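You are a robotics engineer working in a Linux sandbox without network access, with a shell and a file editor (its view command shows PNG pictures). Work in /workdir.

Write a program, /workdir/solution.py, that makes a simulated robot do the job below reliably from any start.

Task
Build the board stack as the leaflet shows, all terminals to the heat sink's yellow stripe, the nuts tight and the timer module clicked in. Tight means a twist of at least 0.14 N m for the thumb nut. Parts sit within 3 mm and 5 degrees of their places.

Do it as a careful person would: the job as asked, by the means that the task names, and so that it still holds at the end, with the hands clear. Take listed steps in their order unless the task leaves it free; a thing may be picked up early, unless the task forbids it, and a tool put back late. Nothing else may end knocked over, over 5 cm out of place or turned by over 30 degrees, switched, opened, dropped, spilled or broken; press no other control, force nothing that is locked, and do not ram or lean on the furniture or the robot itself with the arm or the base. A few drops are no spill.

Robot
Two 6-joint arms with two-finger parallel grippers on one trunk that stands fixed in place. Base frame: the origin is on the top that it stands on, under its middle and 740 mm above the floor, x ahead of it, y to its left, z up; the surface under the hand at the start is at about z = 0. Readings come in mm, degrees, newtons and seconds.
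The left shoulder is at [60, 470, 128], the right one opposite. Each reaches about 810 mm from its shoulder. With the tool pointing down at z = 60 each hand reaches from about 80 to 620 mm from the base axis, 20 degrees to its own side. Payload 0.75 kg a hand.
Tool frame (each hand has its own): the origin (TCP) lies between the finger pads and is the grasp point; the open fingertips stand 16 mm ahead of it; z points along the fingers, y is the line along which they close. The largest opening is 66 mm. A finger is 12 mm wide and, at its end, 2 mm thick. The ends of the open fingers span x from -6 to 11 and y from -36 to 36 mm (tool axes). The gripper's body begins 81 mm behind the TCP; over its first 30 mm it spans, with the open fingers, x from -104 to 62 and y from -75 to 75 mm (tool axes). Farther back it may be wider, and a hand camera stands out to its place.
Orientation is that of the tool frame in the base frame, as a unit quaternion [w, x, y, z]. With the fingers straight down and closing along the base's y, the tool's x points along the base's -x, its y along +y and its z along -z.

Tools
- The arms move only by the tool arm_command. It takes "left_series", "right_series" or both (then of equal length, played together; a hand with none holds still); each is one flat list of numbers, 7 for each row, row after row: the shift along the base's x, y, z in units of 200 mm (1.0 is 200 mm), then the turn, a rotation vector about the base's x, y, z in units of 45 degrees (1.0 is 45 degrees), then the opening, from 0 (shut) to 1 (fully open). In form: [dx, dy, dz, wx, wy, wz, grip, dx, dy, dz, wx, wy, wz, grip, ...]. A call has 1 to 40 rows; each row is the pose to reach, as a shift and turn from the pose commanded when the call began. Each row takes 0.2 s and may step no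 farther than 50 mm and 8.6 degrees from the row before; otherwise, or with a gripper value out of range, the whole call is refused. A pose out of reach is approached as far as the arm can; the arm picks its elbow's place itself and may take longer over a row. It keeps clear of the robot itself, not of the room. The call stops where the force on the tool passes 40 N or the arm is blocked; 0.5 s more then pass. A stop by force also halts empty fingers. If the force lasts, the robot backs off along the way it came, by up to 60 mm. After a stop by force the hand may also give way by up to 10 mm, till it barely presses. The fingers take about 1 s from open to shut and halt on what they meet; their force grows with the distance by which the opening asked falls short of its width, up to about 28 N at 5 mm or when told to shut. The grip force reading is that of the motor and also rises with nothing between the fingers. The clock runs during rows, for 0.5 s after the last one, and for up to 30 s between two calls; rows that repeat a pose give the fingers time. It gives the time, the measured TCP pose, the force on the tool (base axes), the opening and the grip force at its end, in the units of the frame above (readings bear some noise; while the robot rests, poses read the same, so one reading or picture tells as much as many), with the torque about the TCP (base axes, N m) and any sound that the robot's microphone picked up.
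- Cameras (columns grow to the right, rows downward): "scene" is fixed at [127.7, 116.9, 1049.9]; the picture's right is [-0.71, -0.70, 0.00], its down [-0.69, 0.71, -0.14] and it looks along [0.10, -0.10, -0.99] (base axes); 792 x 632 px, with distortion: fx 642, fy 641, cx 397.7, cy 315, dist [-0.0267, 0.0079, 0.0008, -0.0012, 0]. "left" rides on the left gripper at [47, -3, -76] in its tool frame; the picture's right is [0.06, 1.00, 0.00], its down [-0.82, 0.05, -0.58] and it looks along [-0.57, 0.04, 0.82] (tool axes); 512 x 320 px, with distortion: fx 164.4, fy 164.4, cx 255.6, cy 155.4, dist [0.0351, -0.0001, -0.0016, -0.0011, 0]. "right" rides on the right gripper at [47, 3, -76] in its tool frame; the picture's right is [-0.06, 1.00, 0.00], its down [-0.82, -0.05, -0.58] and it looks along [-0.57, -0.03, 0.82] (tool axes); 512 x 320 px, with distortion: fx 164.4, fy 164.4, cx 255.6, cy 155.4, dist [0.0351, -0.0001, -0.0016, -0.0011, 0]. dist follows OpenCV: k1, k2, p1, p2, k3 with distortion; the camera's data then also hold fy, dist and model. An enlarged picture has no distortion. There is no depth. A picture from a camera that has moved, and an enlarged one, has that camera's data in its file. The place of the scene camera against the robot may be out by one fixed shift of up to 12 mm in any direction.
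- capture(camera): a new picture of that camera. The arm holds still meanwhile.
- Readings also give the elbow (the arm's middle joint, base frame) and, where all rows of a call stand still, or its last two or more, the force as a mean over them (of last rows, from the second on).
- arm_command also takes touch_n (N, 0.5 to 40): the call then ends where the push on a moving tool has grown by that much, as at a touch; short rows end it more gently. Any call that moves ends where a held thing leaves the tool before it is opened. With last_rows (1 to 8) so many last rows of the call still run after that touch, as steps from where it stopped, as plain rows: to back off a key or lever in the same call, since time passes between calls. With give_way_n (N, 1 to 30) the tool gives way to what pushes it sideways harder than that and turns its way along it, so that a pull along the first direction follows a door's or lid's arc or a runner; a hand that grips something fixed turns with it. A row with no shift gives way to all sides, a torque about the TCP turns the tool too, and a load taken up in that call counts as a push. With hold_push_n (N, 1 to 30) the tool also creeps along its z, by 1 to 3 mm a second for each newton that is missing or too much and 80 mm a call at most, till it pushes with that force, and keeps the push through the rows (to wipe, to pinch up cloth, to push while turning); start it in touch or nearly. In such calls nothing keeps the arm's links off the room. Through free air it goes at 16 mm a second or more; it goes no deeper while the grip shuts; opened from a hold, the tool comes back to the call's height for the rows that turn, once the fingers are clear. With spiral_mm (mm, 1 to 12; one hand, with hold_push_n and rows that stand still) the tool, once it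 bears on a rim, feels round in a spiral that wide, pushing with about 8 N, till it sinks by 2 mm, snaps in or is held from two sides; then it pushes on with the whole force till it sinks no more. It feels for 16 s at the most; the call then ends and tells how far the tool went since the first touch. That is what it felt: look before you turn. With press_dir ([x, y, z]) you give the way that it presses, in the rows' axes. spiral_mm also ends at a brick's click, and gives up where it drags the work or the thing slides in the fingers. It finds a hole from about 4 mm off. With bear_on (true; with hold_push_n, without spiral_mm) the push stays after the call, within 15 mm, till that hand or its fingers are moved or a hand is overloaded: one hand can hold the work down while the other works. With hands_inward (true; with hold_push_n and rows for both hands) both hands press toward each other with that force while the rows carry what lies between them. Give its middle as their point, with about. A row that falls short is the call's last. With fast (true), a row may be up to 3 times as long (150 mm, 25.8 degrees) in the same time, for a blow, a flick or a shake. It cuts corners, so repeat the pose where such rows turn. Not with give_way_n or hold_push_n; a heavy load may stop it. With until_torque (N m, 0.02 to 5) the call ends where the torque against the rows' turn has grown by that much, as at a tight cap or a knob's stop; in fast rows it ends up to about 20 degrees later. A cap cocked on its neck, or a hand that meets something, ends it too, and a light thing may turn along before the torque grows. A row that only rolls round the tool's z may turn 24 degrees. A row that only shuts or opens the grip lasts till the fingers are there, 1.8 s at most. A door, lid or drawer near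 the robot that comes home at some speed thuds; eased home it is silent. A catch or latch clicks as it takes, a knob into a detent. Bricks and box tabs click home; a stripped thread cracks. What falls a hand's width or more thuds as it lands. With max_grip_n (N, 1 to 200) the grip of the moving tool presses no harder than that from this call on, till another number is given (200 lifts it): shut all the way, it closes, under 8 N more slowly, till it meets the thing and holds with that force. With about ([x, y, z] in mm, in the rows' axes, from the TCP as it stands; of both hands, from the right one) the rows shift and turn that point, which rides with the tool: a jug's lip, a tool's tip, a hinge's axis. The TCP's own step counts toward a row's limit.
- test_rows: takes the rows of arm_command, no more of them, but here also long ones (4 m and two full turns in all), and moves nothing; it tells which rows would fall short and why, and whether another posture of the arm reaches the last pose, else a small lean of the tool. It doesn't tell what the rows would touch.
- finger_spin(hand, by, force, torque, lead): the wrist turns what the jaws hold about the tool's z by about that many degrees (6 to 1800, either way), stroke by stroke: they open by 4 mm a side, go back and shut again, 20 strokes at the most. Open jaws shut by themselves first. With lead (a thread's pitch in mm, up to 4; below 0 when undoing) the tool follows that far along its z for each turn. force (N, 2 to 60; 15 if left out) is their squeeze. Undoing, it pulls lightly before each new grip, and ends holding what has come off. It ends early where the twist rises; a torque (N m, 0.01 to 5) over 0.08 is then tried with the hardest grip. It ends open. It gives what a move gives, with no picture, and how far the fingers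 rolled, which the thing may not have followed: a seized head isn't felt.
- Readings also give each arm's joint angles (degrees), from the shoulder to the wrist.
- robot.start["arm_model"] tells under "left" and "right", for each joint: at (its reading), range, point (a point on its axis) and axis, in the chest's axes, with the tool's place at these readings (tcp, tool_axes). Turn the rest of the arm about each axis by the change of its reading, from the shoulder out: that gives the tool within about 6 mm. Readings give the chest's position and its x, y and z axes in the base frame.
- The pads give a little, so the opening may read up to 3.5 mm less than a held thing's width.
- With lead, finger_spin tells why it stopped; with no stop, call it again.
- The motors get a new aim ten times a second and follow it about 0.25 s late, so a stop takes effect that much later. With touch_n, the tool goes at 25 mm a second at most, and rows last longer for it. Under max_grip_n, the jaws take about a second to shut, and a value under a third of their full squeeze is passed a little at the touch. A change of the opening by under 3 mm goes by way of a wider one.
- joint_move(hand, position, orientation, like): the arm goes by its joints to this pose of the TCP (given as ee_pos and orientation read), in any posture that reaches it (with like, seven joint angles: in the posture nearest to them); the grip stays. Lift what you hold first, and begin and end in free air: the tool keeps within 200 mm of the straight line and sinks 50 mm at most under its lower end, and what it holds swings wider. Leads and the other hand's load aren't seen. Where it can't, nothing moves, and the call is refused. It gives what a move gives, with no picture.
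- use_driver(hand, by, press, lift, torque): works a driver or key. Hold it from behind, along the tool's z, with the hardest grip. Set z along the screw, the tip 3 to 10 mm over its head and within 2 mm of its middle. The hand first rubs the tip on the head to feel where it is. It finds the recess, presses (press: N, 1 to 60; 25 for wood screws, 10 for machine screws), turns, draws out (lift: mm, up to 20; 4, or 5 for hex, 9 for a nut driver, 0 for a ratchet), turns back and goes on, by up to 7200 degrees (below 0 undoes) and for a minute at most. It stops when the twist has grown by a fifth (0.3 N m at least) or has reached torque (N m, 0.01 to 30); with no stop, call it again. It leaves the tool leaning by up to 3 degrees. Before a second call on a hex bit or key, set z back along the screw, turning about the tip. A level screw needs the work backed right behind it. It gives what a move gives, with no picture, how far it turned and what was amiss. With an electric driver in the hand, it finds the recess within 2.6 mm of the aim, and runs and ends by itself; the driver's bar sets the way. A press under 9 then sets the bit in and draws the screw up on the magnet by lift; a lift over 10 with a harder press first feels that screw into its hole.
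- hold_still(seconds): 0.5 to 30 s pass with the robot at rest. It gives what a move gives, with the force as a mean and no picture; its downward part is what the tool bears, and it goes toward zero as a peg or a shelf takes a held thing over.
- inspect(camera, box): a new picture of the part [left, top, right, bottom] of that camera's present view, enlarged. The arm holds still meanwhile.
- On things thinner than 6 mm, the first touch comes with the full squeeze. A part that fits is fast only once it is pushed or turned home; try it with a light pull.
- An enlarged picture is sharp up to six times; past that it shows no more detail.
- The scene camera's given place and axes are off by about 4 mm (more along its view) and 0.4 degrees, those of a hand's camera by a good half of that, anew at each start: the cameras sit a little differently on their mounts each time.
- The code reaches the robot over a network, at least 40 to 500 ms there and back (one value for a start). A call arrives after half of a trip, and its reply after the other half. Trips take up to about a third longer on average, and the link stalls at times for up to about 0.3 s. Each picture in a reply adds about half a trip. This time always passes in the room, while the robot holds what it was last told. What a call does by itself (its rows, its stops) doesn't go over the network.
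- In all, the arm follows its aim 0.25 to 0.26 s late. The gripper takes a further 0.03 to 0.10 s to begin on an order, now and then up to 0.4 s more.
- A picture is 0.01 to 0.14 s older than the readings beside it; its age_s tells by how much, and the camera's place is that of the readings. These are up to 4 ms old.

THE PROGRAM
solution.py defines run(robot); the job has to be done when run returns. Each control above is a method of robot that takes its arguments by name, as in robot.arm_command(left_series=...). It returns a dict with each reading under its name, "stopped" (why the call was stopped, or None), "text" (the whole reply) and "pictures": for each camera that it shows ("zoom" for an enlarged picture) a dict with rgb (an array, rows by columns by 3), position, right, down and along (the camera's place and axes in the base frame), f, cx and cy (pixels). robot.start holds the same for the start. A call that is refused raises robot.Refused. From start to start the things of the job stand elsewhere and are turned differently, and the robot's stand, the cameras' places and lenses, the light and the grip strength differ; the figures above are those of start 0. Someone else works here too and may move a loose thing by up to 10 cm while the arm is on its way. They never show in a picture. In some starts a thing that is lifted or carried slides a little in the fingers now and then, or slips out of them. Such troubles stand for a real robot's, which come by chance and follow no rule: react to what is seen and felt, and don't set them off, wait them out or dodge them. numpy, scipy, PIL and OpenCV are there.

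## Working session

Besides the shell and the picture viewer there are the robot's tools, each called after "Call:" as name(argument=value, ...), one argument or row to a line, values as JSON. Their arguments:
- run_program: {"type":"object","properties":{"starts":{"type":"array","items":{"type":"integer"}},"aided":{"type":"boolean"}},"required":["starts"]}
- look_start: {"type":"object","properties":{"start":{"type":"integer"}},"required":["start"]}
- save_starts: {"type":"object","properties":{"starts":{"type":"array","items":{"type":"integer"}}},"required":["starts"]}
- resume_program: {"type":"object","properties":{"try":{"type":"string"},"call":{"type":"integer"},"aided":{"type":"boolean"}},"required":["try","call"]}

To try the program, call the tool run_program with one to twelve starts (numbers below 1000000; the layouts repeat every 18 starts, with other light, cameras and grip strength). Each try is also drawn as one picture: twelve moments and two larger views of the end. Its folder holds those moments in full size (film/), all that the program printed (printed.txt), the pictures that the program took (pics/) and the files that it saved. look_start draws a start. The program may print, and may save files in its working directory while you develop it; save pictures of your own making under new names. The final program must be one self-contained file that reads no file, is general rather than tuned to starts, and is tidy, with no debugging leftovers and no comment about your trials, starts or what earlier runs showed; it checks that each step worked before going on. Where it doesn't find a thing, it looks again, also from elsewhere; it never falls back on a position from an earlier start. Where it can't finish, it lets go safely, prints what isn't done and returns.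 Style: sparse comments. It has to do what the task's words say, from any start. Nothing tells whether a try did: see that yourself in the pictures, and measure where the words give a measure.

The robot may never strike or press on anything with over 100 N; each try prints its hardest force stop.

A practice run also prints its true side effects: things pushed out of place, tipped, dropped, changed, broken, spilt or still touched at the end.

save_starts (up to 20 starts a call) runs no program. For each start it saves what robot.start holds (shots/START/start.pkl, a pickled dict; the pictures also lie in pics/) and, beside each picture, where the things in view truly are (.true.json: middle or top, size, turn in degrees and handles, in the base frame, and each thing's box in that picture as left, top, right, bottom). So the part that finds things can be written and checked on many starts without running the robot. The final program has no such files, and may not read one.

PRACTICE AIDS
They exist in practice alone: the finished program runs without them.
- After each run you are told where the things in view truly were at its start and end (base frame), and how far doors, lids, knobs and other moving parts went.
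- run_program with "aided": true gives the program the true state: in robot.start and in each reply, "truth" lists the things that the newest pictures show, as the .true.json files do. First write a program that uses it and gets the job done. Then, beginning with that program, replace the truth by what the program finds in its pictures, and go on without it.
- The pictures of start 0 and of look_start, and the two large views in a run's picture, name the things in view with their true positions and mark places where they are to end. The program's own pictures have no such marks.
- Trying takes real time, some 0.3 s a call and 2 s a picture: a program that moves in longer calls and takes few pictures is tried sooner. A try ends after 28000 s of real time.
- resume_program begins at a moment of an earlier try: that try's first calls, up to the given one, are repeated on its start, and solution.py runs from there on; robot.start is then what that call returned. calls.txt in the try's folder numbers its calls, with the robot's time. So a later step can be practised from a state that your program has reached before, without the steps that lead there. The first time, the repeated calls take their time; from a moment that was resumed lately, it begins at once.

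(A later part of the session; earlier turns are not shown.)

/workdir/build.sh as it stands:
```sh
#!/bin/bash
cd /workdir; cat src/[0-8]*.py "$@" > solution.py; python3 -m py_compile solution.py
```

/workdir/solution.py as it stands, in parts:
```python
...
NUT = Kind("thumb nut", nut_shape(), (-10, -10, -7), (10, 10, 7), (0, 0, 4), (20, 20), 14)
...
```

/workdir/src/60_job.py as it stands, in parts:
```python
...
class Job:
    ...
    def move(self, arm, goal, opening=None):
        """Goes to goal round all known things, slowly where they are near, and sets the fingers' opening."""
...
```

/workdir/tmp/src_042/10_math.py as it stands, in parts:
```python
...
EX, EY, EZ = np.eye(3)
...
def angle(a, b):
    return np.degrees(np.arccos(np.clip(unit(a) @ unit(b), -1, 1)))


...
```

```bash
cd /workdir && cat src/60_job.py
```

```text
# ---------------------------------------------------------------- the job

class Job:
    def __init__(self, robot):
        self.robot = robot
        self.arms = [Arm(robot, hand) for hand in HANDS]
        self.world = self.planner = self.busy = self.focus = self.searching = self.last_try = self.overview = None
        self.clicked = False

    # ------------------------------------------------------------ getting about

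    def move(self, arm, goal, opening=None):
        """Goes to goal round all known things, slowly where they are near, and sets the fingers' opening."""
        opening = arm.opening if opening is None else opening
        arm.bend()
        if opening < arm.opening - 3:
            arm.grip(opening)
        qs, rooms = self.world.route(arm, goal)
        steps = [offset(arm.chain.tool(a), arm.chain.tool(b)) for a, b in zip(qs[1:], qs)]
        paces = np.clip(2.5 * np.minimum(rooms[1:], rooms[:-1]), 12, 32 if arm.held else 60)
        s = np.cumsum([0] + [max(norm(x[:3]), 260 * norm(x[3:]), 0.01) / pace for x, pace in zip(steps, paces)])
        at = s[-1] * (1 - np.cos(np.linspace(0, np.pi, min(int(s[-1]) + 4, 36))[1:])) / 2
        arm.keep_free(arm.play(arm.leading(np.array([np.interp(at, s, q) for q in qs.T]).T), fast=True))
        arm.arrive(goal)
        if opening > arm.opening:
            arm.grip(opening)

    def park(self, arm):
        R = turn(EZ, -12 * SIDE[arm.hand])
        self.move(arm, pose(arm.chain.shoulder * (1, 1, 0) + R @ (250, 0, 210), R @ DOWN))

    def clear_away(self):
        if self.busy:
            self.park(self.busy)
        self.busy = None

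    def travel(self, arm, goal, opening=None):
        """Moves the arm to goal, with the other one out of its way."""
        if self.busy is not arm:
            self.clear_away()
        self.busy = arm
        self.move(arm, goal, opening)

    @staticmethod
    def raised(arm, by):
        return arm.within_reach(shifted(arm.T, by * EZ))

    @staticmethod
    def aimed(arm, eye, target, yaw, share=1.0):
        """The tool's pose with the camera at eye, leant by a share of the way towards the target."""
        R = turn(EZ, yaw) @ DOWN
        R = rot(share * rotvec(swing(R @ unit((-0.17, 0, 1)), unit(target - eye)))) @ R
        return pose(eye - R @ arm.mount[:3, 3], R)

    # ------------------------------------------------------------ looking

    def scene_colours(self, reply=None):
        picture = straightened((reply or self.robot.capture(camera="scene"))["pictures"]["scene"])
        view = View(picture, camera_pose(picture))
        return Colours(view, table_colour([view]))

    def glimpses(self):
        """Views from all the cameras, with the hands moved from place to place."""
        for x, y in ((280, 280), (200, 120), (300, 150)):
            for arm in self.arms:
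                arm.glide(arm.within_reach(pose((x, SIDE[arm.hand] * y, 260), DOWN)), 30)
                yield Colours(arm.look(TABLE), arm.table)
            yield self.scene_colours()

    def prepare(self):
        pictures = {hand: straightened(self.robot.start["pictures"][hand]) for hand in HANDS}
        seen, first = [self.scene_colours(self.robot.start)], [arm.q for arm in self.arms]
        for arm in self.arms:
            view = View(pictures[arm.hand], arm.T @ arm.mount, arm.blockers())
            arm.table = table_colour([view])
            seen.append(Colours(view, arm.table))
        sink = next((T for T in map(find_sink, itertools.chain(seen, self.glimpses())) if T is not None), None)
        if sink is None:
            raise Lost("the heat sink was not found")
        self.world = World(sink, [arm.chain.shoulder for arm in self.arms], [kind for kind, _ in steps()])
        self.world.leaflet = pose(sink[:3, 3] + 120 * EX, turn(EY, LEAFLET_LEAN))
        self.planner = Planner(self.world, self.arms)
        self.busy, self.focus = self.arms[1], sink[:3, 3]
        for arm in self.arms:
            if not arm.find_fingers():
                self.park(arm)
                arm.find_fingers()
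            self.persist(self.calibrate, arm)
        self.world.base = pose(np.mean([arm.model.x[6:9] for arm in self.arms], 0))
        self.clear_away()
        seen = [self.scene_view()]
        for arm, q in zip(self.arms, first):
            T = arm.model.tool(q)
            view = View(pictures[arm.hand], T @ arm.mount, [(fingers_shape(FULL_OPENING), T, 1)])
            seen.append(Colours(view, arm.table))
        self.world.leaflet = find_leaflet(seen, sink)

    def scene_view(self):
        """The scene camera's view, lined up with the heat sink."""
        colours, world = self.scene_colours(), self.world
        view = colours.view
        fit = Fit([view], SINK, world.sink, (8, 8, 8, 0.3, 0.3, 0.3), 4, view.slide(SINK, world.sink, 16))
        if fit.share > 0.5:
            view.T = shifted(view.T, world.sink[:3, 3] - fit.T[:3, 3])
        return colours

    def survey(self):
        """Looks over the bench from above with the arms out of the way."""
        with contextlib.suppress(Trouble):
            self.clear_away()
        self.overview = self.scene_view()
        self.world.take_in(self.overview)

    def shows(self, part, distance):
        """Goes to look whether a part is where it is guessed to be."""
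        try:
            self.examine(self.go_over(part.p, distance), part, 25)
        except Trouble:
            return False
        self.last_try = None
        return True

    def find_on_stack(self, kind):
        """Looks whether a loose part of this kind lies on the studs or on the top board."""
        world, deck = self.world, self.world.sink[:3, 3] + self.world.deck * EZ
        if kind.is_board:
            return self.shows(Part(kind, shifted(world.sink, STUD_TOP * EZ)), 280)
        with contextlib.suppress(Trouble):
            colours, _ = self.look_round(self.go_over(deck, 260), deck, 85)
            guesses = [pose(p) for p in colours.spots(colours.masks[kind], kind, deck[2] + kind.foot + 2, 11)]
            return any(self.shows(Part(kind, T), 170) for T in guesses if world.over_deck(T) and not world.mounted(T))
        return False

    def find_fallen(self, kind):
        """Looks on the stack, then at what has turned up since the last survey, till a part of this kind shows."""
        world, before = self.world, self.overview
        world.fallen = kind
        self.survey()
        for arm in self.arms if kind.is_board else ():
            self.look_round(arm, arm.T[:3, 3] * (1, 1, 0) + 80 * EX, 200)
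        if norm(self.focus - world.sink[:3, 3]) < 200 and self.find_on_stack(kind):
            return
        view, news = self.overview.view, filter(world.on_bench, self.overview.newcomers(before, kind))
        for spot in sorted(news, key=lambda p: norm(p - self.focus))[:3]:
            top = world.landing(view, spot)[2]
            looks = ((280, top), (360, top)) if kind.is_board else ((170, top), (220, min(top, world.deck)))
            for distance, floor in looks:
                part = Part(kind, pose(view.at_height(view.project(spot), floor + kind.foot + 2)))
                world.parts = [p for p in world.parts if p.kind is not kind or norm(p.p - part.p) > 18] + [part]
                if self.shows(part, distance):
                    return

    def look_round(self, arm, p, reach):
        """Looks at the table within reach of p; gives the view's colours and the parts that it shows."""
        fixed = [(shape, T, 0.5) for shape, T, _ in self.world.fixed()[:2]]
        ring = [p + turn(EZ, a) @ (reach, 0, 0) for a in range(0, 360, 30)]
        colours = Colours(arm.look(ring, fixed), arm.table)
        shown = self.world.take_in(colours)
        self.world.forget_boards(colours.view, shown)
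        return colours, shown

    def go_over(self, p, distance):
        """Brings the handier arm's camera to look down on p; gives that arm."""
        best = 25, None, None
        slants = (0, -0.45, 0.45)
        for x, y, yaw, arm in itertools.product(slants, slants, range(0, 360, 60), self.arms):
            T = self.aimed(arm, p + distance * unit((x, y, 1)), p, yaw)
            cost = arm.strain(T) + 6 * (x * x + y * y) + (arm is not self.busy) + 0.3 * arm.roll_to(T)
            if cost < best[0]:
                best = min(best, (cost + self.world.crowding(T, FULL_OPENING), arm, T), key=lambda option: option[0])
        if best[1] is None:
            raise Trouble("the place is out of sight")
        self.travel(*best[1:], FULL_OPENING)
        return best[1]

    def search(self):
        """Looks over the bench from above, then patch by patch from near the focus on. After each look,
        gives the doubt that a part may have by now to be worth a try."""
        world, last = self.world, self.focus
        for shift, doubt in ((0, 15), (PATCH / 2, 35)):
            self.survey()
            yield doubt
            if world.fallen in world.loose and self.find_on_stack(world.fallen):
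                yield doubt
            patches = self.focus + grid_points(*[np.arange(-7, 8) * PATCH + shift] * 2)
            patches = patches[np.any([world.open_table(patches + d) for d in around((0, 0, 0), (60, 60, 0))], 0)]
            while len(patches):
                nearest = np.argmin(norm(patches - self.focus, axis=1) + 0.5 * norm(patches - last, axis=1))
                last, patches = patches[nearest], np.delete(patches, nearest, 0)
                with contextlib.suppress(Trouble):
                    self.look_round(self.go_over(last, 380), last, 0.73 * PATCH)
                yield doubt

    def examine(self, arm, part, reach):
        """Fits the part's pose; where it has gone, gives the part of its kind that turned up nearby."""
        world, kind, before = self.world, part.kind, part.T if part.fitted else None
        colours, shown = self.look_round(arm, part.p, kind.radius + reach)
        fit = again = None if before is None else refit(colours.view, kind, before, 3, 2 if kind.is_board else 0.4)
        if not fit or fit.share < (0.7 if kind.is_board and abs(fit.T[2, 2]) < 0.7 else 0.9):
            other = fit_part(colours, kind, part.T)
            fit = other if not fit or other and other.score > 1.3 * fit.score else fit
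        world.parts = [p for p in world.parts if p is not part]
        needed = 0.55 + 0.07 * kind.is_round if part in shown or fit is again else 0.68 + 0.1 * kind.is_round
        if fit and fit.share > needed and not world.mounted(fit.T):
            part.T, part.fitted = right_way_up(colours.view, kind, fit).T, True
            world.parts = [part] + [p for p in world.parts if p.fitted or not part.covers(p)]
            return colours
        world.mistakes.append((kind, part.p))
        if part not in shown:
            self.move(arm, self.raised(arm, max(part.p[2] + 150 - arm.T[2, 3], 0)), FULL_OPENING)
            self.look_round(arm, part.p, 130)
        raise Mistake(f"the {kind.name} was not where it was expected")

    def sight_sink(self, arm, doubt):
        """Looks at the heat sink, which may seem doubt mm off, and learns from it where the hand is."""
        world = self.world
        arm.wait(0.5)
        view = arm.look(apply(world.sink, np.vstack([around((0, 0, 0), (100 + doubt, 55 + doubt, 0)),
                                                     around((0, 0, STUD_TOP), (66 + doubt, 25 + doubt, 0))])),
                        [(world.stack, world.sink, 1.5)])
        fit = fit_sink(view, world.sink, doubt)
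        if fit.share > 0.7 and fit.count > 60:
            arm.model.learn(arm.q, fit, world.sink)
            return True
        return False

    def calibrate(self, arm):
        side, centre, sightings = SIDE[arm.hand], self.world.sink[:3, 3], 0
        for eye, roll in 3 * (((-40, 90, 300), 0), ((-50, 30, 250), -100), ((-20, 60, 270), 70), ((-60, 270, 330), 0)):
            yaw = side * roll + heading(centre - arm.chain.shoulder) * (roll != 0)
            eye = centre + np.multiply(eye, (1, side, 1))
            self.travel(arm, arm.within_reach(self.aimed(arm, eye, centre, yaw, 0.7)))
            sightings += self.sight_sink(arm, (50, 24, 14, 12)[sightings])
            if sightings == 4:
                return
        raise Trouble("the heat sink was not made out from the hand")

    # ------------------------------------------------------------ picking up

    def choose(self, kind, goal):
        """The loose part of this kind that is handiest for the goal."""
        def cost(part):
            far = [[max(norm((p - arm.chain.shoulder)[:2]) - 470, 0) / 45 for p in (part.p, goal[:3, 3])]
                   for arm in self.arms]
            lying, in_the_way = part.T[2, 2] < 0.8, part.fitted and self.world.headroom(part.p[None]) > 0
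            return self.world.doubt(part) + min(np.square(far).sum(1).min(), 14) + 6 * lying - 20 * in_the_way

        for doubt in itertools.chain([15], self.searching):
            if any(p.kind is kind and self.world.doubt(p) < doubt for p in self.world.parts):
                break
        parts = [p for p in self.world.parts if p.kind is kind]
        if not parts:
            raise Lost(f"no {kind.name} was found")
        return min(parts, key=cost)

    def plan(self, part, goal, colours=None):
        def clutter(tool, gap):
            apart = [norm(offset(tool, bad) / (30, 30, 30, 0.5, 0.5, 0.5)) for bad in part.bad_holds]
            cost = 14 * np.exp(-np.square(apart)).sum() + self.world.overhang(tool)
            if not colours:
                return cost
            X = apply(tool, FINGERTIP + grid_points((-6, 0, 6), np.outer((-1, 1), (gap / 2 - 2, gap / 2 + 3))))
            return cost + np.nansum(colours.share(colours.dark, X) * np.clip((17 - X[:, 2]) / 8, 0, 1)) / 3

        move = self.planner.best(part, goal, clutter)
        if move.cost > 90 and (part.fitted or not move.arm):
            raise Trouble(f"the {part.kind.name} cannot be reached")
        return move

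    def pick_up(self, part, goal):
        """Takes the part with a hold that suits its goal, or else a stop on the way there."""
        kind, move = part.kind, self.plan(part, goal)
        for _ in range(3):
            arm = move.arm
            back = (75 if kind.is_board else 55) * unit(EZ - move.pick[:3, 2])
            self.travel(arm, self.world.hover(arm, shifted(move.pick, back)), FULL_OPENING)
            colours = self.examine(arm, part, 38)
            move = self.plan(part, goal, colours)
            if move.arm is arm:
                break
        openings = [min(move.width + share * kind.room, FULL_OPENING) for share in (1, 0.7, 0.45)]
        opening = min(openings, key=lambda gap: self.world.crowding(move.pick, gap, part) - gap)
        arm, T, way = move.arm, part.T, unit(EZ - move.pick[2, 1] * move.pick[:3, 1])
        part.bad_holds.append(move.pick)
        self.travel(arm, shifted(move.pick, 27 * way), opening)
        arm.settle(shifted(move.pick, 25 * way))
        self.examine(arm, part, 12)
< truncated lines 288-317 >
....sink, 0.5)]
        pivot, fit = arm.T @ pose(apply(part.T, part.grip)), refit(view, kind, arm.T @ part.T, 3)
        for doubt, swings in ((3, (-5, 5, -11, 11)), (8, (0, -10, 10, -20, 20, -30, 30)), (3, (0, -5, 5))):
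            fits = [refit(view, kind, pivot @ pose(R=turn(EY, a)) @ inv(pivot) @ fit.T, doubt, 5) for a in swings]
            best = max(fit, *fits, key=lambda f: f.score * (1.15 if f is fit else 1))
            if best is fit and fit.share > 0.8:
                break
            fit = best
        if fit.share < 0.55 or right_way_up(view, kind, fit) is not fit:
            raise Trouble(f"the {kind.name} does not sit right in the fingers")
        part.T = inv(arm.T) @ fit.T

    def let_go(self, arm, room, height):
        arm.held = None
        if arm.gap > arm.opening + 2:  # empty fingers stay as they are, so as to push nothing aside
            arm.grip(min(arm.gap + room, FULL_OPENING))
        clear = arm.within_reach(shifted(arm.T, (height - arm.T[2, 3]) * EZ))
        if not arm.glide(clear, 20):
            arm.arrive(clear)
        if arm.T[2, 3] < height - 9:
            arm.glide(clear)

    @staticmethod
    def lay_flat(arm, board):
        """Tips a board that stands on an edge onto its back: it slides down a finger, or swings between the pads."""
        pads, pinched = arm.T @ pose(PADS), arm.gap < 30
        edge = min(apply(board.T, board.kind.hull), key=lambda p: p[2])
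        fall, rise, path = rotvec(swing(board.T[:3, 2], EZ)), rotvec(swing(pads[:3, 2], -EZ)), []
        for k in np.linspace(0, 1, 21)[1:]:
            x, y, z = edge + rot(k * fall) @ (pads[:3, 3] - edge)
            path.append(pose((x, y, max(z, 28 if pinched else 12)), rot(k * k * rise) @ pads[:3, :3]) @ pose(-PADS))
        if pinched:
            arm.play([arm.q] * 6, np.linspace(arm.gap + 4, FULL_OPENING, 6))
        arm.play([arm.model.angles(T) for T in path])
        board.T = pose(edge, rot(fall)) @ shifted(board.T, -edge)

    def set_down(self, arm, rest):
        """Lays the held part down in the given pose, to take it anew."""
        part = arm.held
        self.travel(arm, arm.within_reach(shifted(rest, 30 * EZ) @ inv(part.T)))
        with contextlib.suppress(Trouble):
            self.check_hold(arm)
        arm.line_up(shifted(rest, 12 * EZ) @ inv(part.T), 2)
        tips = apply(rest @ inv(part.T), around(FINGERTIP, (0, arm.gap / 2, 0)))
        arm.glide(shifted(rest, -min(tips[:, 2].min(), 1) * EZ) @ inv(part.T), 4)
        part.T, arm.held = arm.T @ part.T, None
        if part.kind.is_board and 0 < rest[2, 2] < 0.9:
            self.lay_flat(arm, part)
        self.let_go(arm, 14, arm.T[2, 3] + 35)
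        self.world.parts.append(part)

    # ------------------------------------------------------------ building

    def pinpoint(self, arm, kind, goal):
        """The goal, corrected by a close look at the socket or at a stud."""
        arm.wait(0.5)
        if kind is TIMER:
            board = goal @ inv(TIMER_SEAT)
            fit = refit(arm.look(apply(board, BLUE.hull * 1.05), [(SINK, self.world.sink, 0)]), BLUE, board, 2)
            return fit.T @ TIMER_SEAT if fit.share > 0.6 else goal
        tips = apply(self.world.sink, [(x, y, STUD_TOP) for x, y in STUDS])
        tips = tips[norm((tips - goal[:3, 3])[:, :2], axis=1) < kind.radius]
        view = arm.look(np.vstack([around(tip, 10) for tip in tips]))
        starts, reach = ([centred(view, PAD, tips[0], 4)], 0.8) if kind is NUT else (tips, 3)
        shifts = [shift for shift in [centred(view, STUD_TIP, p, reach) for p in starts] - tips if shift.any()]
        return shifted(goal, np.median(shifts, 0)) if shifts else goal

    def approaches(self, arm, tool, goal, entry):
        """Try after try, brings the held part to rest just over its way in, entry mm over its goal,
        and gives the tool's pose with the part at the goal."""
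        part, kind = arm.held, arm.held.kind
        over = arm.within_reach(shifted(tool, (entry + (42 if kind is NUT else 32)) * EZ))
        self.travel(arm, over)
        for attempt, aside in enumerate((0, 0, EX, -EX, EY, -EY)):
            self.check_hold(arm)
            place = self.pinpoint(arm, kind, goal) if attempt or kind in (NUT, TIMER) else goal
            if kind.is_round:
                R = tool[:3, :3] @ part.T[:3, :3]
                place = pose(place[:3, 3], swing(R[:, 2] * np.sign(R[2, 2]), EZ) @ R)
            end = shifted(place, aside) @ inv(part.T)
            planned, needed = (self.planner.awkwardness(arm, T, entry + 8, arm.gap + 12) for T in (tool, end))
            if kind is NUT:
                askew = needed == np.inf or abs(part.p[0] - 3) > 3.2 or angle(part.T[:3, 2], -EZ) > 6
            else:
                askew = needed > planned + 10 and angle(end[:3, 2], tool[:3, 2]) > 5
            if askew:
                raise Trouble(f"the {kind.name} sits askew in the fingers")
            arm.line_up(shifted(end, (entry + 9) * EZ), 0.9 if kind is SPACER else 0.65)
            yield end
            arm.glide(over)
        raise Trouble(f"the {kind.name} would not go on")

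    def stack_up(self, arm, tool, goal):
        part = arm.held
        entry = STUD_TOP + part.kind.foot - goal[2, 3]
        for end in self.approaches(arm, tool, goal, entry):
            arm.glide(shifted(end, (entry - 7) * EZ), 4)
            if arm.T[2, 3] < end[2, 3] + entry - 3.5:
                arm.glide(shifted(end, EZ), 10, touch_n=12)
            for _ in range(2):
                if arm.T[2, 3] > end[2, 3] + 6:
                    arm.seek(6, 2.5)
            if arm.T[2, 3] < end[2, 3] + 6:
                if part.kind.is_board:
                    return
                self.check_hold(arm)
                if norm(offset(arm.T @ part.T, goal)[:3] * (1, 1, 0.2)) < 3.5:
                    return

    def nut_seating(self, arm, stud):
        """How far the held nut has come down on the stud, and how far it is off its axis."""
        try:
            self.check_hold(arm)
        except Trouble:
            return 0, np.inf
        arm.wait(0.5)
        p = apply(arm.T, arm.held.p)
        depth = STUD_TOP + NUT.foot - p[2]
        if depth < -4:
            raise Trouble("something is on the stud")
        return depth, norm(p[:2] - stud[:2])

    def start_nut(self, arm, tool, goal):
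        """Sets the nut on its stud's chamfer and turns it, bearing on it, so that the thread takes it."""
        q, entry = arm.model.angles(tool), STUD_TOP + NUT.foot - goal[2, 3]
        q[5] = arm.chain.limits[5, 0] + np.radians(38)
        tool = arm.model.tool(q)
        tool = shifted(tool, goal[:3, 3] - apply(tool, arm.held.p + 3 * EX))
        for attempt, end in enumerate(self.approaches(arm, tool, goal, entry)):
            stud = apply(end, arm.held.p)
            arm.glide(shifted(end, (entry - 3.5) * EZ), 4)
            depth, aside = self.nut_seating(arm, stud)
            seated = depth > (0.35 if aside < 2 else 0.75) and aside < 4.5
            turned = 300 if seated or attempt > 1 else 0
            if turned:
                arm.spin(turned)
                depth, aside = self.nut_seating(arm, stud)
                if depth > 0.75 and aside < 4.5 or seated and aside < 2.5:
                    return
            # Turn back before lifting: a nut that the thread has caught would take the heat sink along.
            arm.relax()
            arm.spin(-turned - 30)
            arm.glide(self.raised(arm, 12), 6)

    def tighten(self, goal):
        """Runs a started nut down and twists it tight."""
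        def cost(wrench):
            poses = [shifted(wrench.at(a), rise * EZ) for a in range(-50, 51, 20) for rise in (0, 27)]
            return (wrench.arm is not self.busy) + max(wrench.arm.strain(T) + self.world.crowding(T, 30) for T in poses)

        wrench = min((Wrench(arm, goal, flip) for arm in self.arms for flip in (0, 180)), key=cost)
        arm, over = wrench.arm, shifted(wrench.at(Wrench.REACH), 27 * EZ)
        self.travel(arm, over, 34)
        arm.wait(0.5)
        nut = self.confirm(arm, NUT, goal, (6, 0))
        wrench.axis[:2, 3] = nut[:2, 3]
        wrench.engage()
        wrench.run_down(min(nut[2, 3] - goal[2, 3], 6) / PITCH)
        tight = wrench.make_tight()
        self.let_go(arm, 8, over[2, 3])
        if self.confirm(arm, NUT, goal, (0, 3))[2, 3] > goal[2, 3] + 2.5 or not tight:
            raise Trouble("the thumb nut is not tight")

    def plug_in(self, arm, tool, goal):
        for end in self.approaches(arm, tool, goal, 6):
            arm.sounds.clear()
            arm.glide(shifted(end, EZ), 3)
            arm.seek(20, 3)
            self.clicked = "snap" in str(arm.sounds) or "click" in str(arm.sounds)
            if self.clicked:
                return
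            self.check_hold(arm)
            if norm(offset(arm.T @ arm.held.T, goal)[:3]) < 4.8:
                return

    def press_home(self, goal):
        """Presses on the timer with shut fingers, unless it has clicked already."""
        if self.clicked:
            return
        tools = [goal @ pose(TIMER.top * EZ, turn(EZ, yaw) @ DOWN) @ pose(-FINGERTIP) for yaw in range(0, 360, 45)]
        arm, tool = min(itertools.product(self.arms, tools), key=lambda pair: self.planner.awkwardness(*pair, 25, 40))
        self.travel(arm, shifted(tool, 25 * EZ), 8)
        arm.line_up(shifted(tool, 15 * EZ), 1.5)
        arm.sounds.clear()
        arm.glide(tool, 4)
        arm.bear_down(28, 15)
        self.clicked = "snap" in str(arm.sounds) or "click" in str(arm.sounds)
        arm.glide(shifted(tool, 25 * EZ))
        arm.grip(40)
        if self.confirm(arm, TIMER, goal)[2, 3] > goal[2, 3] + 1 and not self.clicked:
            raise Trouble("the timer module has not clicked in")

    def confirm(self, arm, kind, goal, rises=(0,)):
        """The pose of the part at its goal, or risen from it by so much."""
        blockers = [(SINK, self.world.sink, 0), (self.world.stack, self.world.sink, -0.5)]
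        view = arm.look(apply(goal, kind.hull * (1 + 12 / kind.radius)), blockers)
        fit = max((refit(view, kind, shifted(goal, rise * EZ), 2) for rise in rises), key=lambda f: f.share)
        if len(rises) > 1:
            fit = Fit([view], kind.shape, fit.T, (12, 12, 12, 2, 2, 4), 0.7)
        x, y, z = fit.T[:3, 3] - goal[:3, 3]
        seen = fit.share > (0.78 if kind is NUT else 0.66) and fit.count > 24
        near = np.hypot(x, y) < 4.5 and -5 < z < max(rises) + 4
        if not (seen and near and Colours(view, arm.table).matches(kind, fit.T)):
            raise Trouble(f"the {kind.name} is not in its place")
        return fit.T

    def in_place(self, kind, goal):
        """Looks whether the last try left the part at its goal, from where the hand is and from elsewhere."""
        arm, put, self.last_try = self.last_try.arm, self.last_try.put, None
        poses = [arm.within_reach(pose((*put[:2, 3], STUD_TOP + height), turn(EZ, roll) @ put[:3, :3]))
                 for height, roll in ((50, 0), (80, 70), (80, -70))]
        for T in [None] * int(norm((arm.T - poses[0])[:3, 3]) < 35) + [T for T in poses if arm.strain(T) < np.inf]:
            with contextlib.suppress(Trouble):
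                if T is not None:
                    self.travel(arm, T, FULL_OPENING)
                self.confirm(arm, kind, goal, {NUT: (6,), TIMER: (0, 3)}.get(kind, (0,)))
                return True
        return False

    def fetch(self, kind, goal):
        """Gets a loose part of this kind to the goal."""
        if self.last_try and self.in_place(kind, goal):
            return
        part = self.choose(kind, goal)
        if kind.is_board and part.fitted and norm(apply(part.T - goal, kind.hull), axis=1).max() < 4.5:
            return
        part.tries += 1
        for _ in range(4):
            move = self.pick_up(part, goal)
            if not move.stopover:
                break
            self.set_down(move.arm, at_rest(kind, move.put @ part.T))
        else:
            raise Trouble(f"the {kind.name} cannot be brought to its place")
        self.last_try = move
        {NUT: self.start_nut, TIMER: self.plug_in}.get(kind, self.stack_up)(move.arm, move.put, goal)
        self.let_go(move.arm, 12, max(STUD_TOP, move.arm.T[2, 3]) + 34)
        if not self.in_place(kind, goal):
            raise Slip(kind)

    def recover(self, trouble):
        """Frees the hand and lifts it; after a slip, looks where the part has gone."""
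        arm = self.busy
        if arm is None or isinstance(trouble, Mistake):
            return
        arm.wait(1)
        height = max(arm.T[2, 3] + max(10, self.world.headroom(around(arm.T[:3, 3], 25))), 70)
        if arm.held:
            arm.glide(shifted(arm.T, (height - arm.T[2, 3]) * EZ))
            self.set_down(arm, self.planner.refuge(arm))
        elif arm.T[2, 3] < 170:
            self.let_go(arm, 12, height)
        if isinstance(trouble, Slip):
            self.focus, self.searching = arm.T[:3, 3] * (1, 1, 0), self.search()
            self.find_fallen(trouble.kind)

    def persist(self, step, *arguments):
        """Does the step, and again after a trouble, a few times."""
        troubles, last = 0, None
        while True:
            try:
                if last:
                    self.recover(last)
                return step(*arguments)
            except (Trouble, self.robot.Refused) as trouble:
                troubles, last = troubles + (0.25 if isinstance(trouble, Mistake) else 1), trouble
                if troubles > 5:
                    raise

    def install(self, kind, at):
        goal, self.searching = self.world.sink @ pose(at), self.search()
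        self.survey()
        self.persist(self.fetch, kind, goal)
        self.world.add_to_stack(kind, at)
        if kind in (NUT, TIMER):
            self.persist(self.tighten if kind is NUT else self.press_home, goal)
        else:
            self.sight_sink(self.busy, 4)

    def withdraw(self, finished):
        """Lays down what is held and takes the hands away."""
        for _ in range(3):
                if not finished:
                    self.recover(None)
                return self.clear_away()


def steps():
    """The leaflet's steps: each part's kind and its place on the heat sink."""
    z = STANDOFF_TOP
    for board, small in ((TAN, SPACER), (GREEN, SPACER), (BLUE, NUT)):
        z += PCB
        yield board, (0, 0, z)
        for x, y in STUDS:
            yield small, (x, y, z + small.foot)
        z += SPACER_LENGTH * (small is SPACER)
    yield TIMER, (0, SOCKET_Y, z + TIMER_SEAT[2, 3])


def run(robot):
    job, todo = Job(robot), list(steps())
    try:
        job.prepare()
        while todo:
            job.install(*todo[0])
            del todo[0]
    except Exception as reason:
        print(f"Stopped, as {reason}. Not done: {', '.join(kind.name for kind, _ in todo)}.")
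    job.withdraw(not todo)
```

```bash
cd /workdir && grep -n "def stands_shape" -A14 src/*.py; grep -n "def gripper_balls" -A22 src/*.py; grep -n "^33[01] \|^ *33[01][ :]" runs/045_start112/calls.txt | cut -c1-300; ls runs/045_start112
```

```text
src/25_parts.py:151:def stands_shape(shoulders):
src/25_parts.py-152-    """The trunk, which leans back, and the arms' stands."""
src/25_parts.py-153-    s = Shape()
src/25_parts.py-154-    s.cylinder(0, 0, 0, 56, 54)
src/25_parts.py-155-    s.cylinder(0, 0, 56, 100, 39)
src/25_parts.py-156-    for z in range(100, 500, 40):
src/25_parts.py-157-        s.cylinder(20 - 0.35 * z, 0, z, z + 40, 25 + z / 40)
src/25_parts.py-158-    for x, y, _ in shoulders:
src/25_parts.py-159-        s.cylinder(x, y, 0, 22, 100)
src/25_parts.py-160-        s.cylinder(x, y, 22, 200, 66)
src/25_parts.py-161-        s.box(x - 140, y, 0, 70, 130, 130)
src/25_parts.py-162-    return s
src/25_parts.py-163-
src/25_parts.py-164-
src/25_parts.py-165-def wall_shape():
src/25_parts.py:130:def gripper_balls(gap):
src/25_parts.py-131-    """Rows of x, y, z and radius that cover the gripper; the first two are its camera."""
src/25_parts.py-132-    balls = [(53, 0, -79, 15), (35, 0, -84, 9), (-50, 0, -135, 16)]
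src/25_parts.py-133-    for back in (1.2, 3.5, 6.5, 10, 15, 21, 28, 36, 45, 55, 66):
src/25_parts.py-134-        x, half, inner, outer = finger_section(back)
src/25_parts.py-135-        r = (outer - inner) / 2
src/25_parts.py-136-        for side, across in itertools.product((-1, 1), (-1, 0, 1)):
src/25_parts.py-137-            balls.append((x + across * (half - 0.7 * r), side * (gap / 2 + inner + r), 16 - back, r))
src/25_parts.py-138-    balls += [(x, y, -97, 18) for x in (-10, 12) for y in range(-63, 64, 18)]
src/25_parts.py-139-    balls += [(x, y, z, 21) for x, z in ((-80, -135), (-97, -124)) for y in (-10, 10)]
src/25_parts.py-140-    balls += [(0, 0, z, 38) for z in (-135, -170, -205)]
src/25_parts.py-141-    return np.array(balls, float)
src/25_parts.py-142-
src/25_parts.py-143-
src/25_parts.py-144-def leaflet_shape():
src/25_parts.py-145-    """The sheet, in a frame at the middle of its foot with z up the page."""
src/25_parts.py-146-    s = Shape()
src/25_parts.py-147-    s.box(5, 0, 0, 300, 10, 424)
src/25_parts.py-148-    return s
src/25_parts.py-149-
src/25_parts.py-150-
src/25_parts.py-151-def stands_shape(shoulders):
src/25_parts.py-152-    """The trunk, which leans back, and the arms' stands."""
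330:330 546.0 s arm_command
331:331 552.9 s arm_command
calls.txt
film
film.png
log.pkl
pics
printed.txt
say.txt
solution.py
```

```bash
cd /workdir && sed -n 286,320p src/60_job.py; grep -n "^class Part" -A28 src/*.py
```

```text
        arm.settle(shifted(move.pick, 25 * way))
        self.examine(arm, part, 12)
        if norm(part.p - T[:3, 3]) > 8 or abs(part.T[:3, 2] @ T[:3, 2]) < 0.97:
            raise Mistake(f"the {kind.name} has moved")
        pick = shifted(move.pick, part.p - T[:3, 3]) if kind.is_round else part.T @ inv(T) @ move.pick
        arm.descend(shifted(pick, way))
        for higher in (0, 1, 2.5):
            if arm.reach(shifted(pick, higher * way), (2.2, 2.2, 2.5)) > 2:
                raise Trouble(f"the fingers did not get round the {kind.name}")
            arm.grip(0)
            if arm.gap < move.width + 2.5:
                break
            arm.grip(opening)
        if not -4.5 < arm.gap - move.width < 2.5:
            raise Trouble(f"the fingers missed the {kind.name}")
        part.bad_holds.pop()
        self.world.parts.remove(part)
        part.grip = apply(inv(part.T) @ pick, PADS) if kind.is_board else kind.grip
        part.home, part.T, part.width = part.T, inv(arm.T) @ part.T, min(move.width, *kind.widths)
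        part.T[1, 3] -= apply(part.T, part.grip)[1]
        arm.held = part
        overlap = 8 - arm.zone_gap(apply(part.home, kind.hull)).min()
        if overlap > 0:
            arm.glide(shifted(arm.T, 1.3 * overlap * unit((arm.T[:3, 3] - arm.chain.shoulder) * (1, 1, 0)) + 5 * EZ), 8)
        arm.glide(self.raised(arm, max(45, self.world.headroom(apply(part.home, kind.hull)))))
        return move

    def check_hold(self, arm):
        """Measures how the part sits in the fingers."""
        part, kind = arm.held, arm.held.kind
        view = arm.look(apply(arm.T @ part.T, kind.hull * (1 + 7 / kind.radius)))
        view.blockers = [view.blockers[0], (SINK, self.world.sink, 0.5)]
        pivot, fit = arm.T @ pose(apply(part.T, part.grip)), refit(view, kind, arm.T @ part.T, 3)
        for doubt, swings in ((3, (-5, 5, -11, 11)), (8, (0, -10, 10, -20, 20, -30, 30)), (3, (0, -5, 5))):
            fits = [refit(view, kind, pivot @ pose(R=turn(EY, a)) @ inv(pivot) @ fit.T, doubt, 5) for a in swings]
src/25_parts.py:205:class Part:
src/25_parts.py-206-    def __init__(self, kind, T):
src/25_parts.py-207-        self.kind, self.T, self.home = kind, T, T
src/25_parts.py-208-        self.fitted, self.tries, self.bad_holds = False, 0, []
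src/25_parts.py-209-        self.grip, self.width = kind.grip, min(kind.widths)
src/25_parts.py-210-
src/25_parts.py-211-    @property
src/25_parts.py-212-    def p(self):
src/25_parts.py-213-        return self.T[:3, 3]
src/25_parts.py-214-
src/25_parts.py-215-    def covers(self, other):
src/25_parts.py-216-        """Whether the other part would lie inside this one."""
src/25_parts.py-217-        return self.kind.shape.depth(apply(inv(self.T), [other.p]))[0] < 5
src/25_parts.py-218-
src/25_parts.py-219-    def hides(self, p, view):
src/25_parts.py-220-        """Whether the part is on the view's line of sight through p."""
src/25_parts.py-221-        eye, beyond = apply(inv(self.T), [view.T[:3, 3], view.at_height(view.project(p), -5)])
src/25_parts.py-222-        return self.kind.shape.hides(beyond[None], eye, 3)[0]
src/25_parts.py-223-
src/25_parts.py-224-
```

```bash
cd /workdir && python3 - <<'E'
p='src/60_job.py'
s=open(p).read()
old="""        self.last_try = move
        {NUT"""
new="""        self.last_try = move
        if angle(move.put[:3, 2], -EZ) > 50:  # a hold that lays the hand low is not tried twice
            part.bad_holds.append(move.pick)
        {NUT"""
assert s.count(old)==1
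open(p,'w').write(s.replace(old,new))
E
grep -n "^def angle" -A4 src/10_math.py; ./build.sh; python3 dev/lint.py; python3 -c "import solution"; grep -n -i "print(\|open(\|truth\|debug\|sabot\|pickle" solution.py; head -30 solution.py; rm -rf tmp/src_046; cp -r src tmp/src_046
```

```text
66:def angle(a, b):
67-    return np.degrees(np.arccos(np.clip(unit(a) @ unit(b), -1, 1)))
68-
69-
70-def heading(v):
unused globals ['run']
unused attrs ['__lt__']
unknown attrs ['FIRM', 'LIGHT', 'LOOSE', 'REACH']
long lines 0
1706:    def into_the_open(self, part, clutter):
1734:            return self.into_the_open(part, clutter)
1743:        return min(best, self.into_the_open(part, clutter)) if best.cost > 25 else best
2372:        print(f"Stopped, as {reason}. Not done: {', '.join(kind.name for kind, _ in todo)}.")
"""Builds the board stack: three boards, eight spacers, four thumb nuts and the timer module.

Lengths are in mm. A pose is a 4x4 matrix. Parts are located by fitting their edges in the
hand cameras' pictures; the same fits calibrate the arms as the job goes on.
"""
import contextlib
import functools
import itertools

import cv2
import numpy as np
from scipy.spatial import ConvexHull
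from scipy.spatial.transform import Rotation

HANDS = ("left", "right")
SIDE = {"left": 1, "right": -1}
EX, EY, EZ = np.eye(3)
norm = np.linalg.norm


class Trouble(Exception):
    """A step did not work; it may at another try."""


class Mistake(Trouble):
    """A part is not where it was thought to be."""


class Slip(Trouble):
    """A part has left the fingers."""
```

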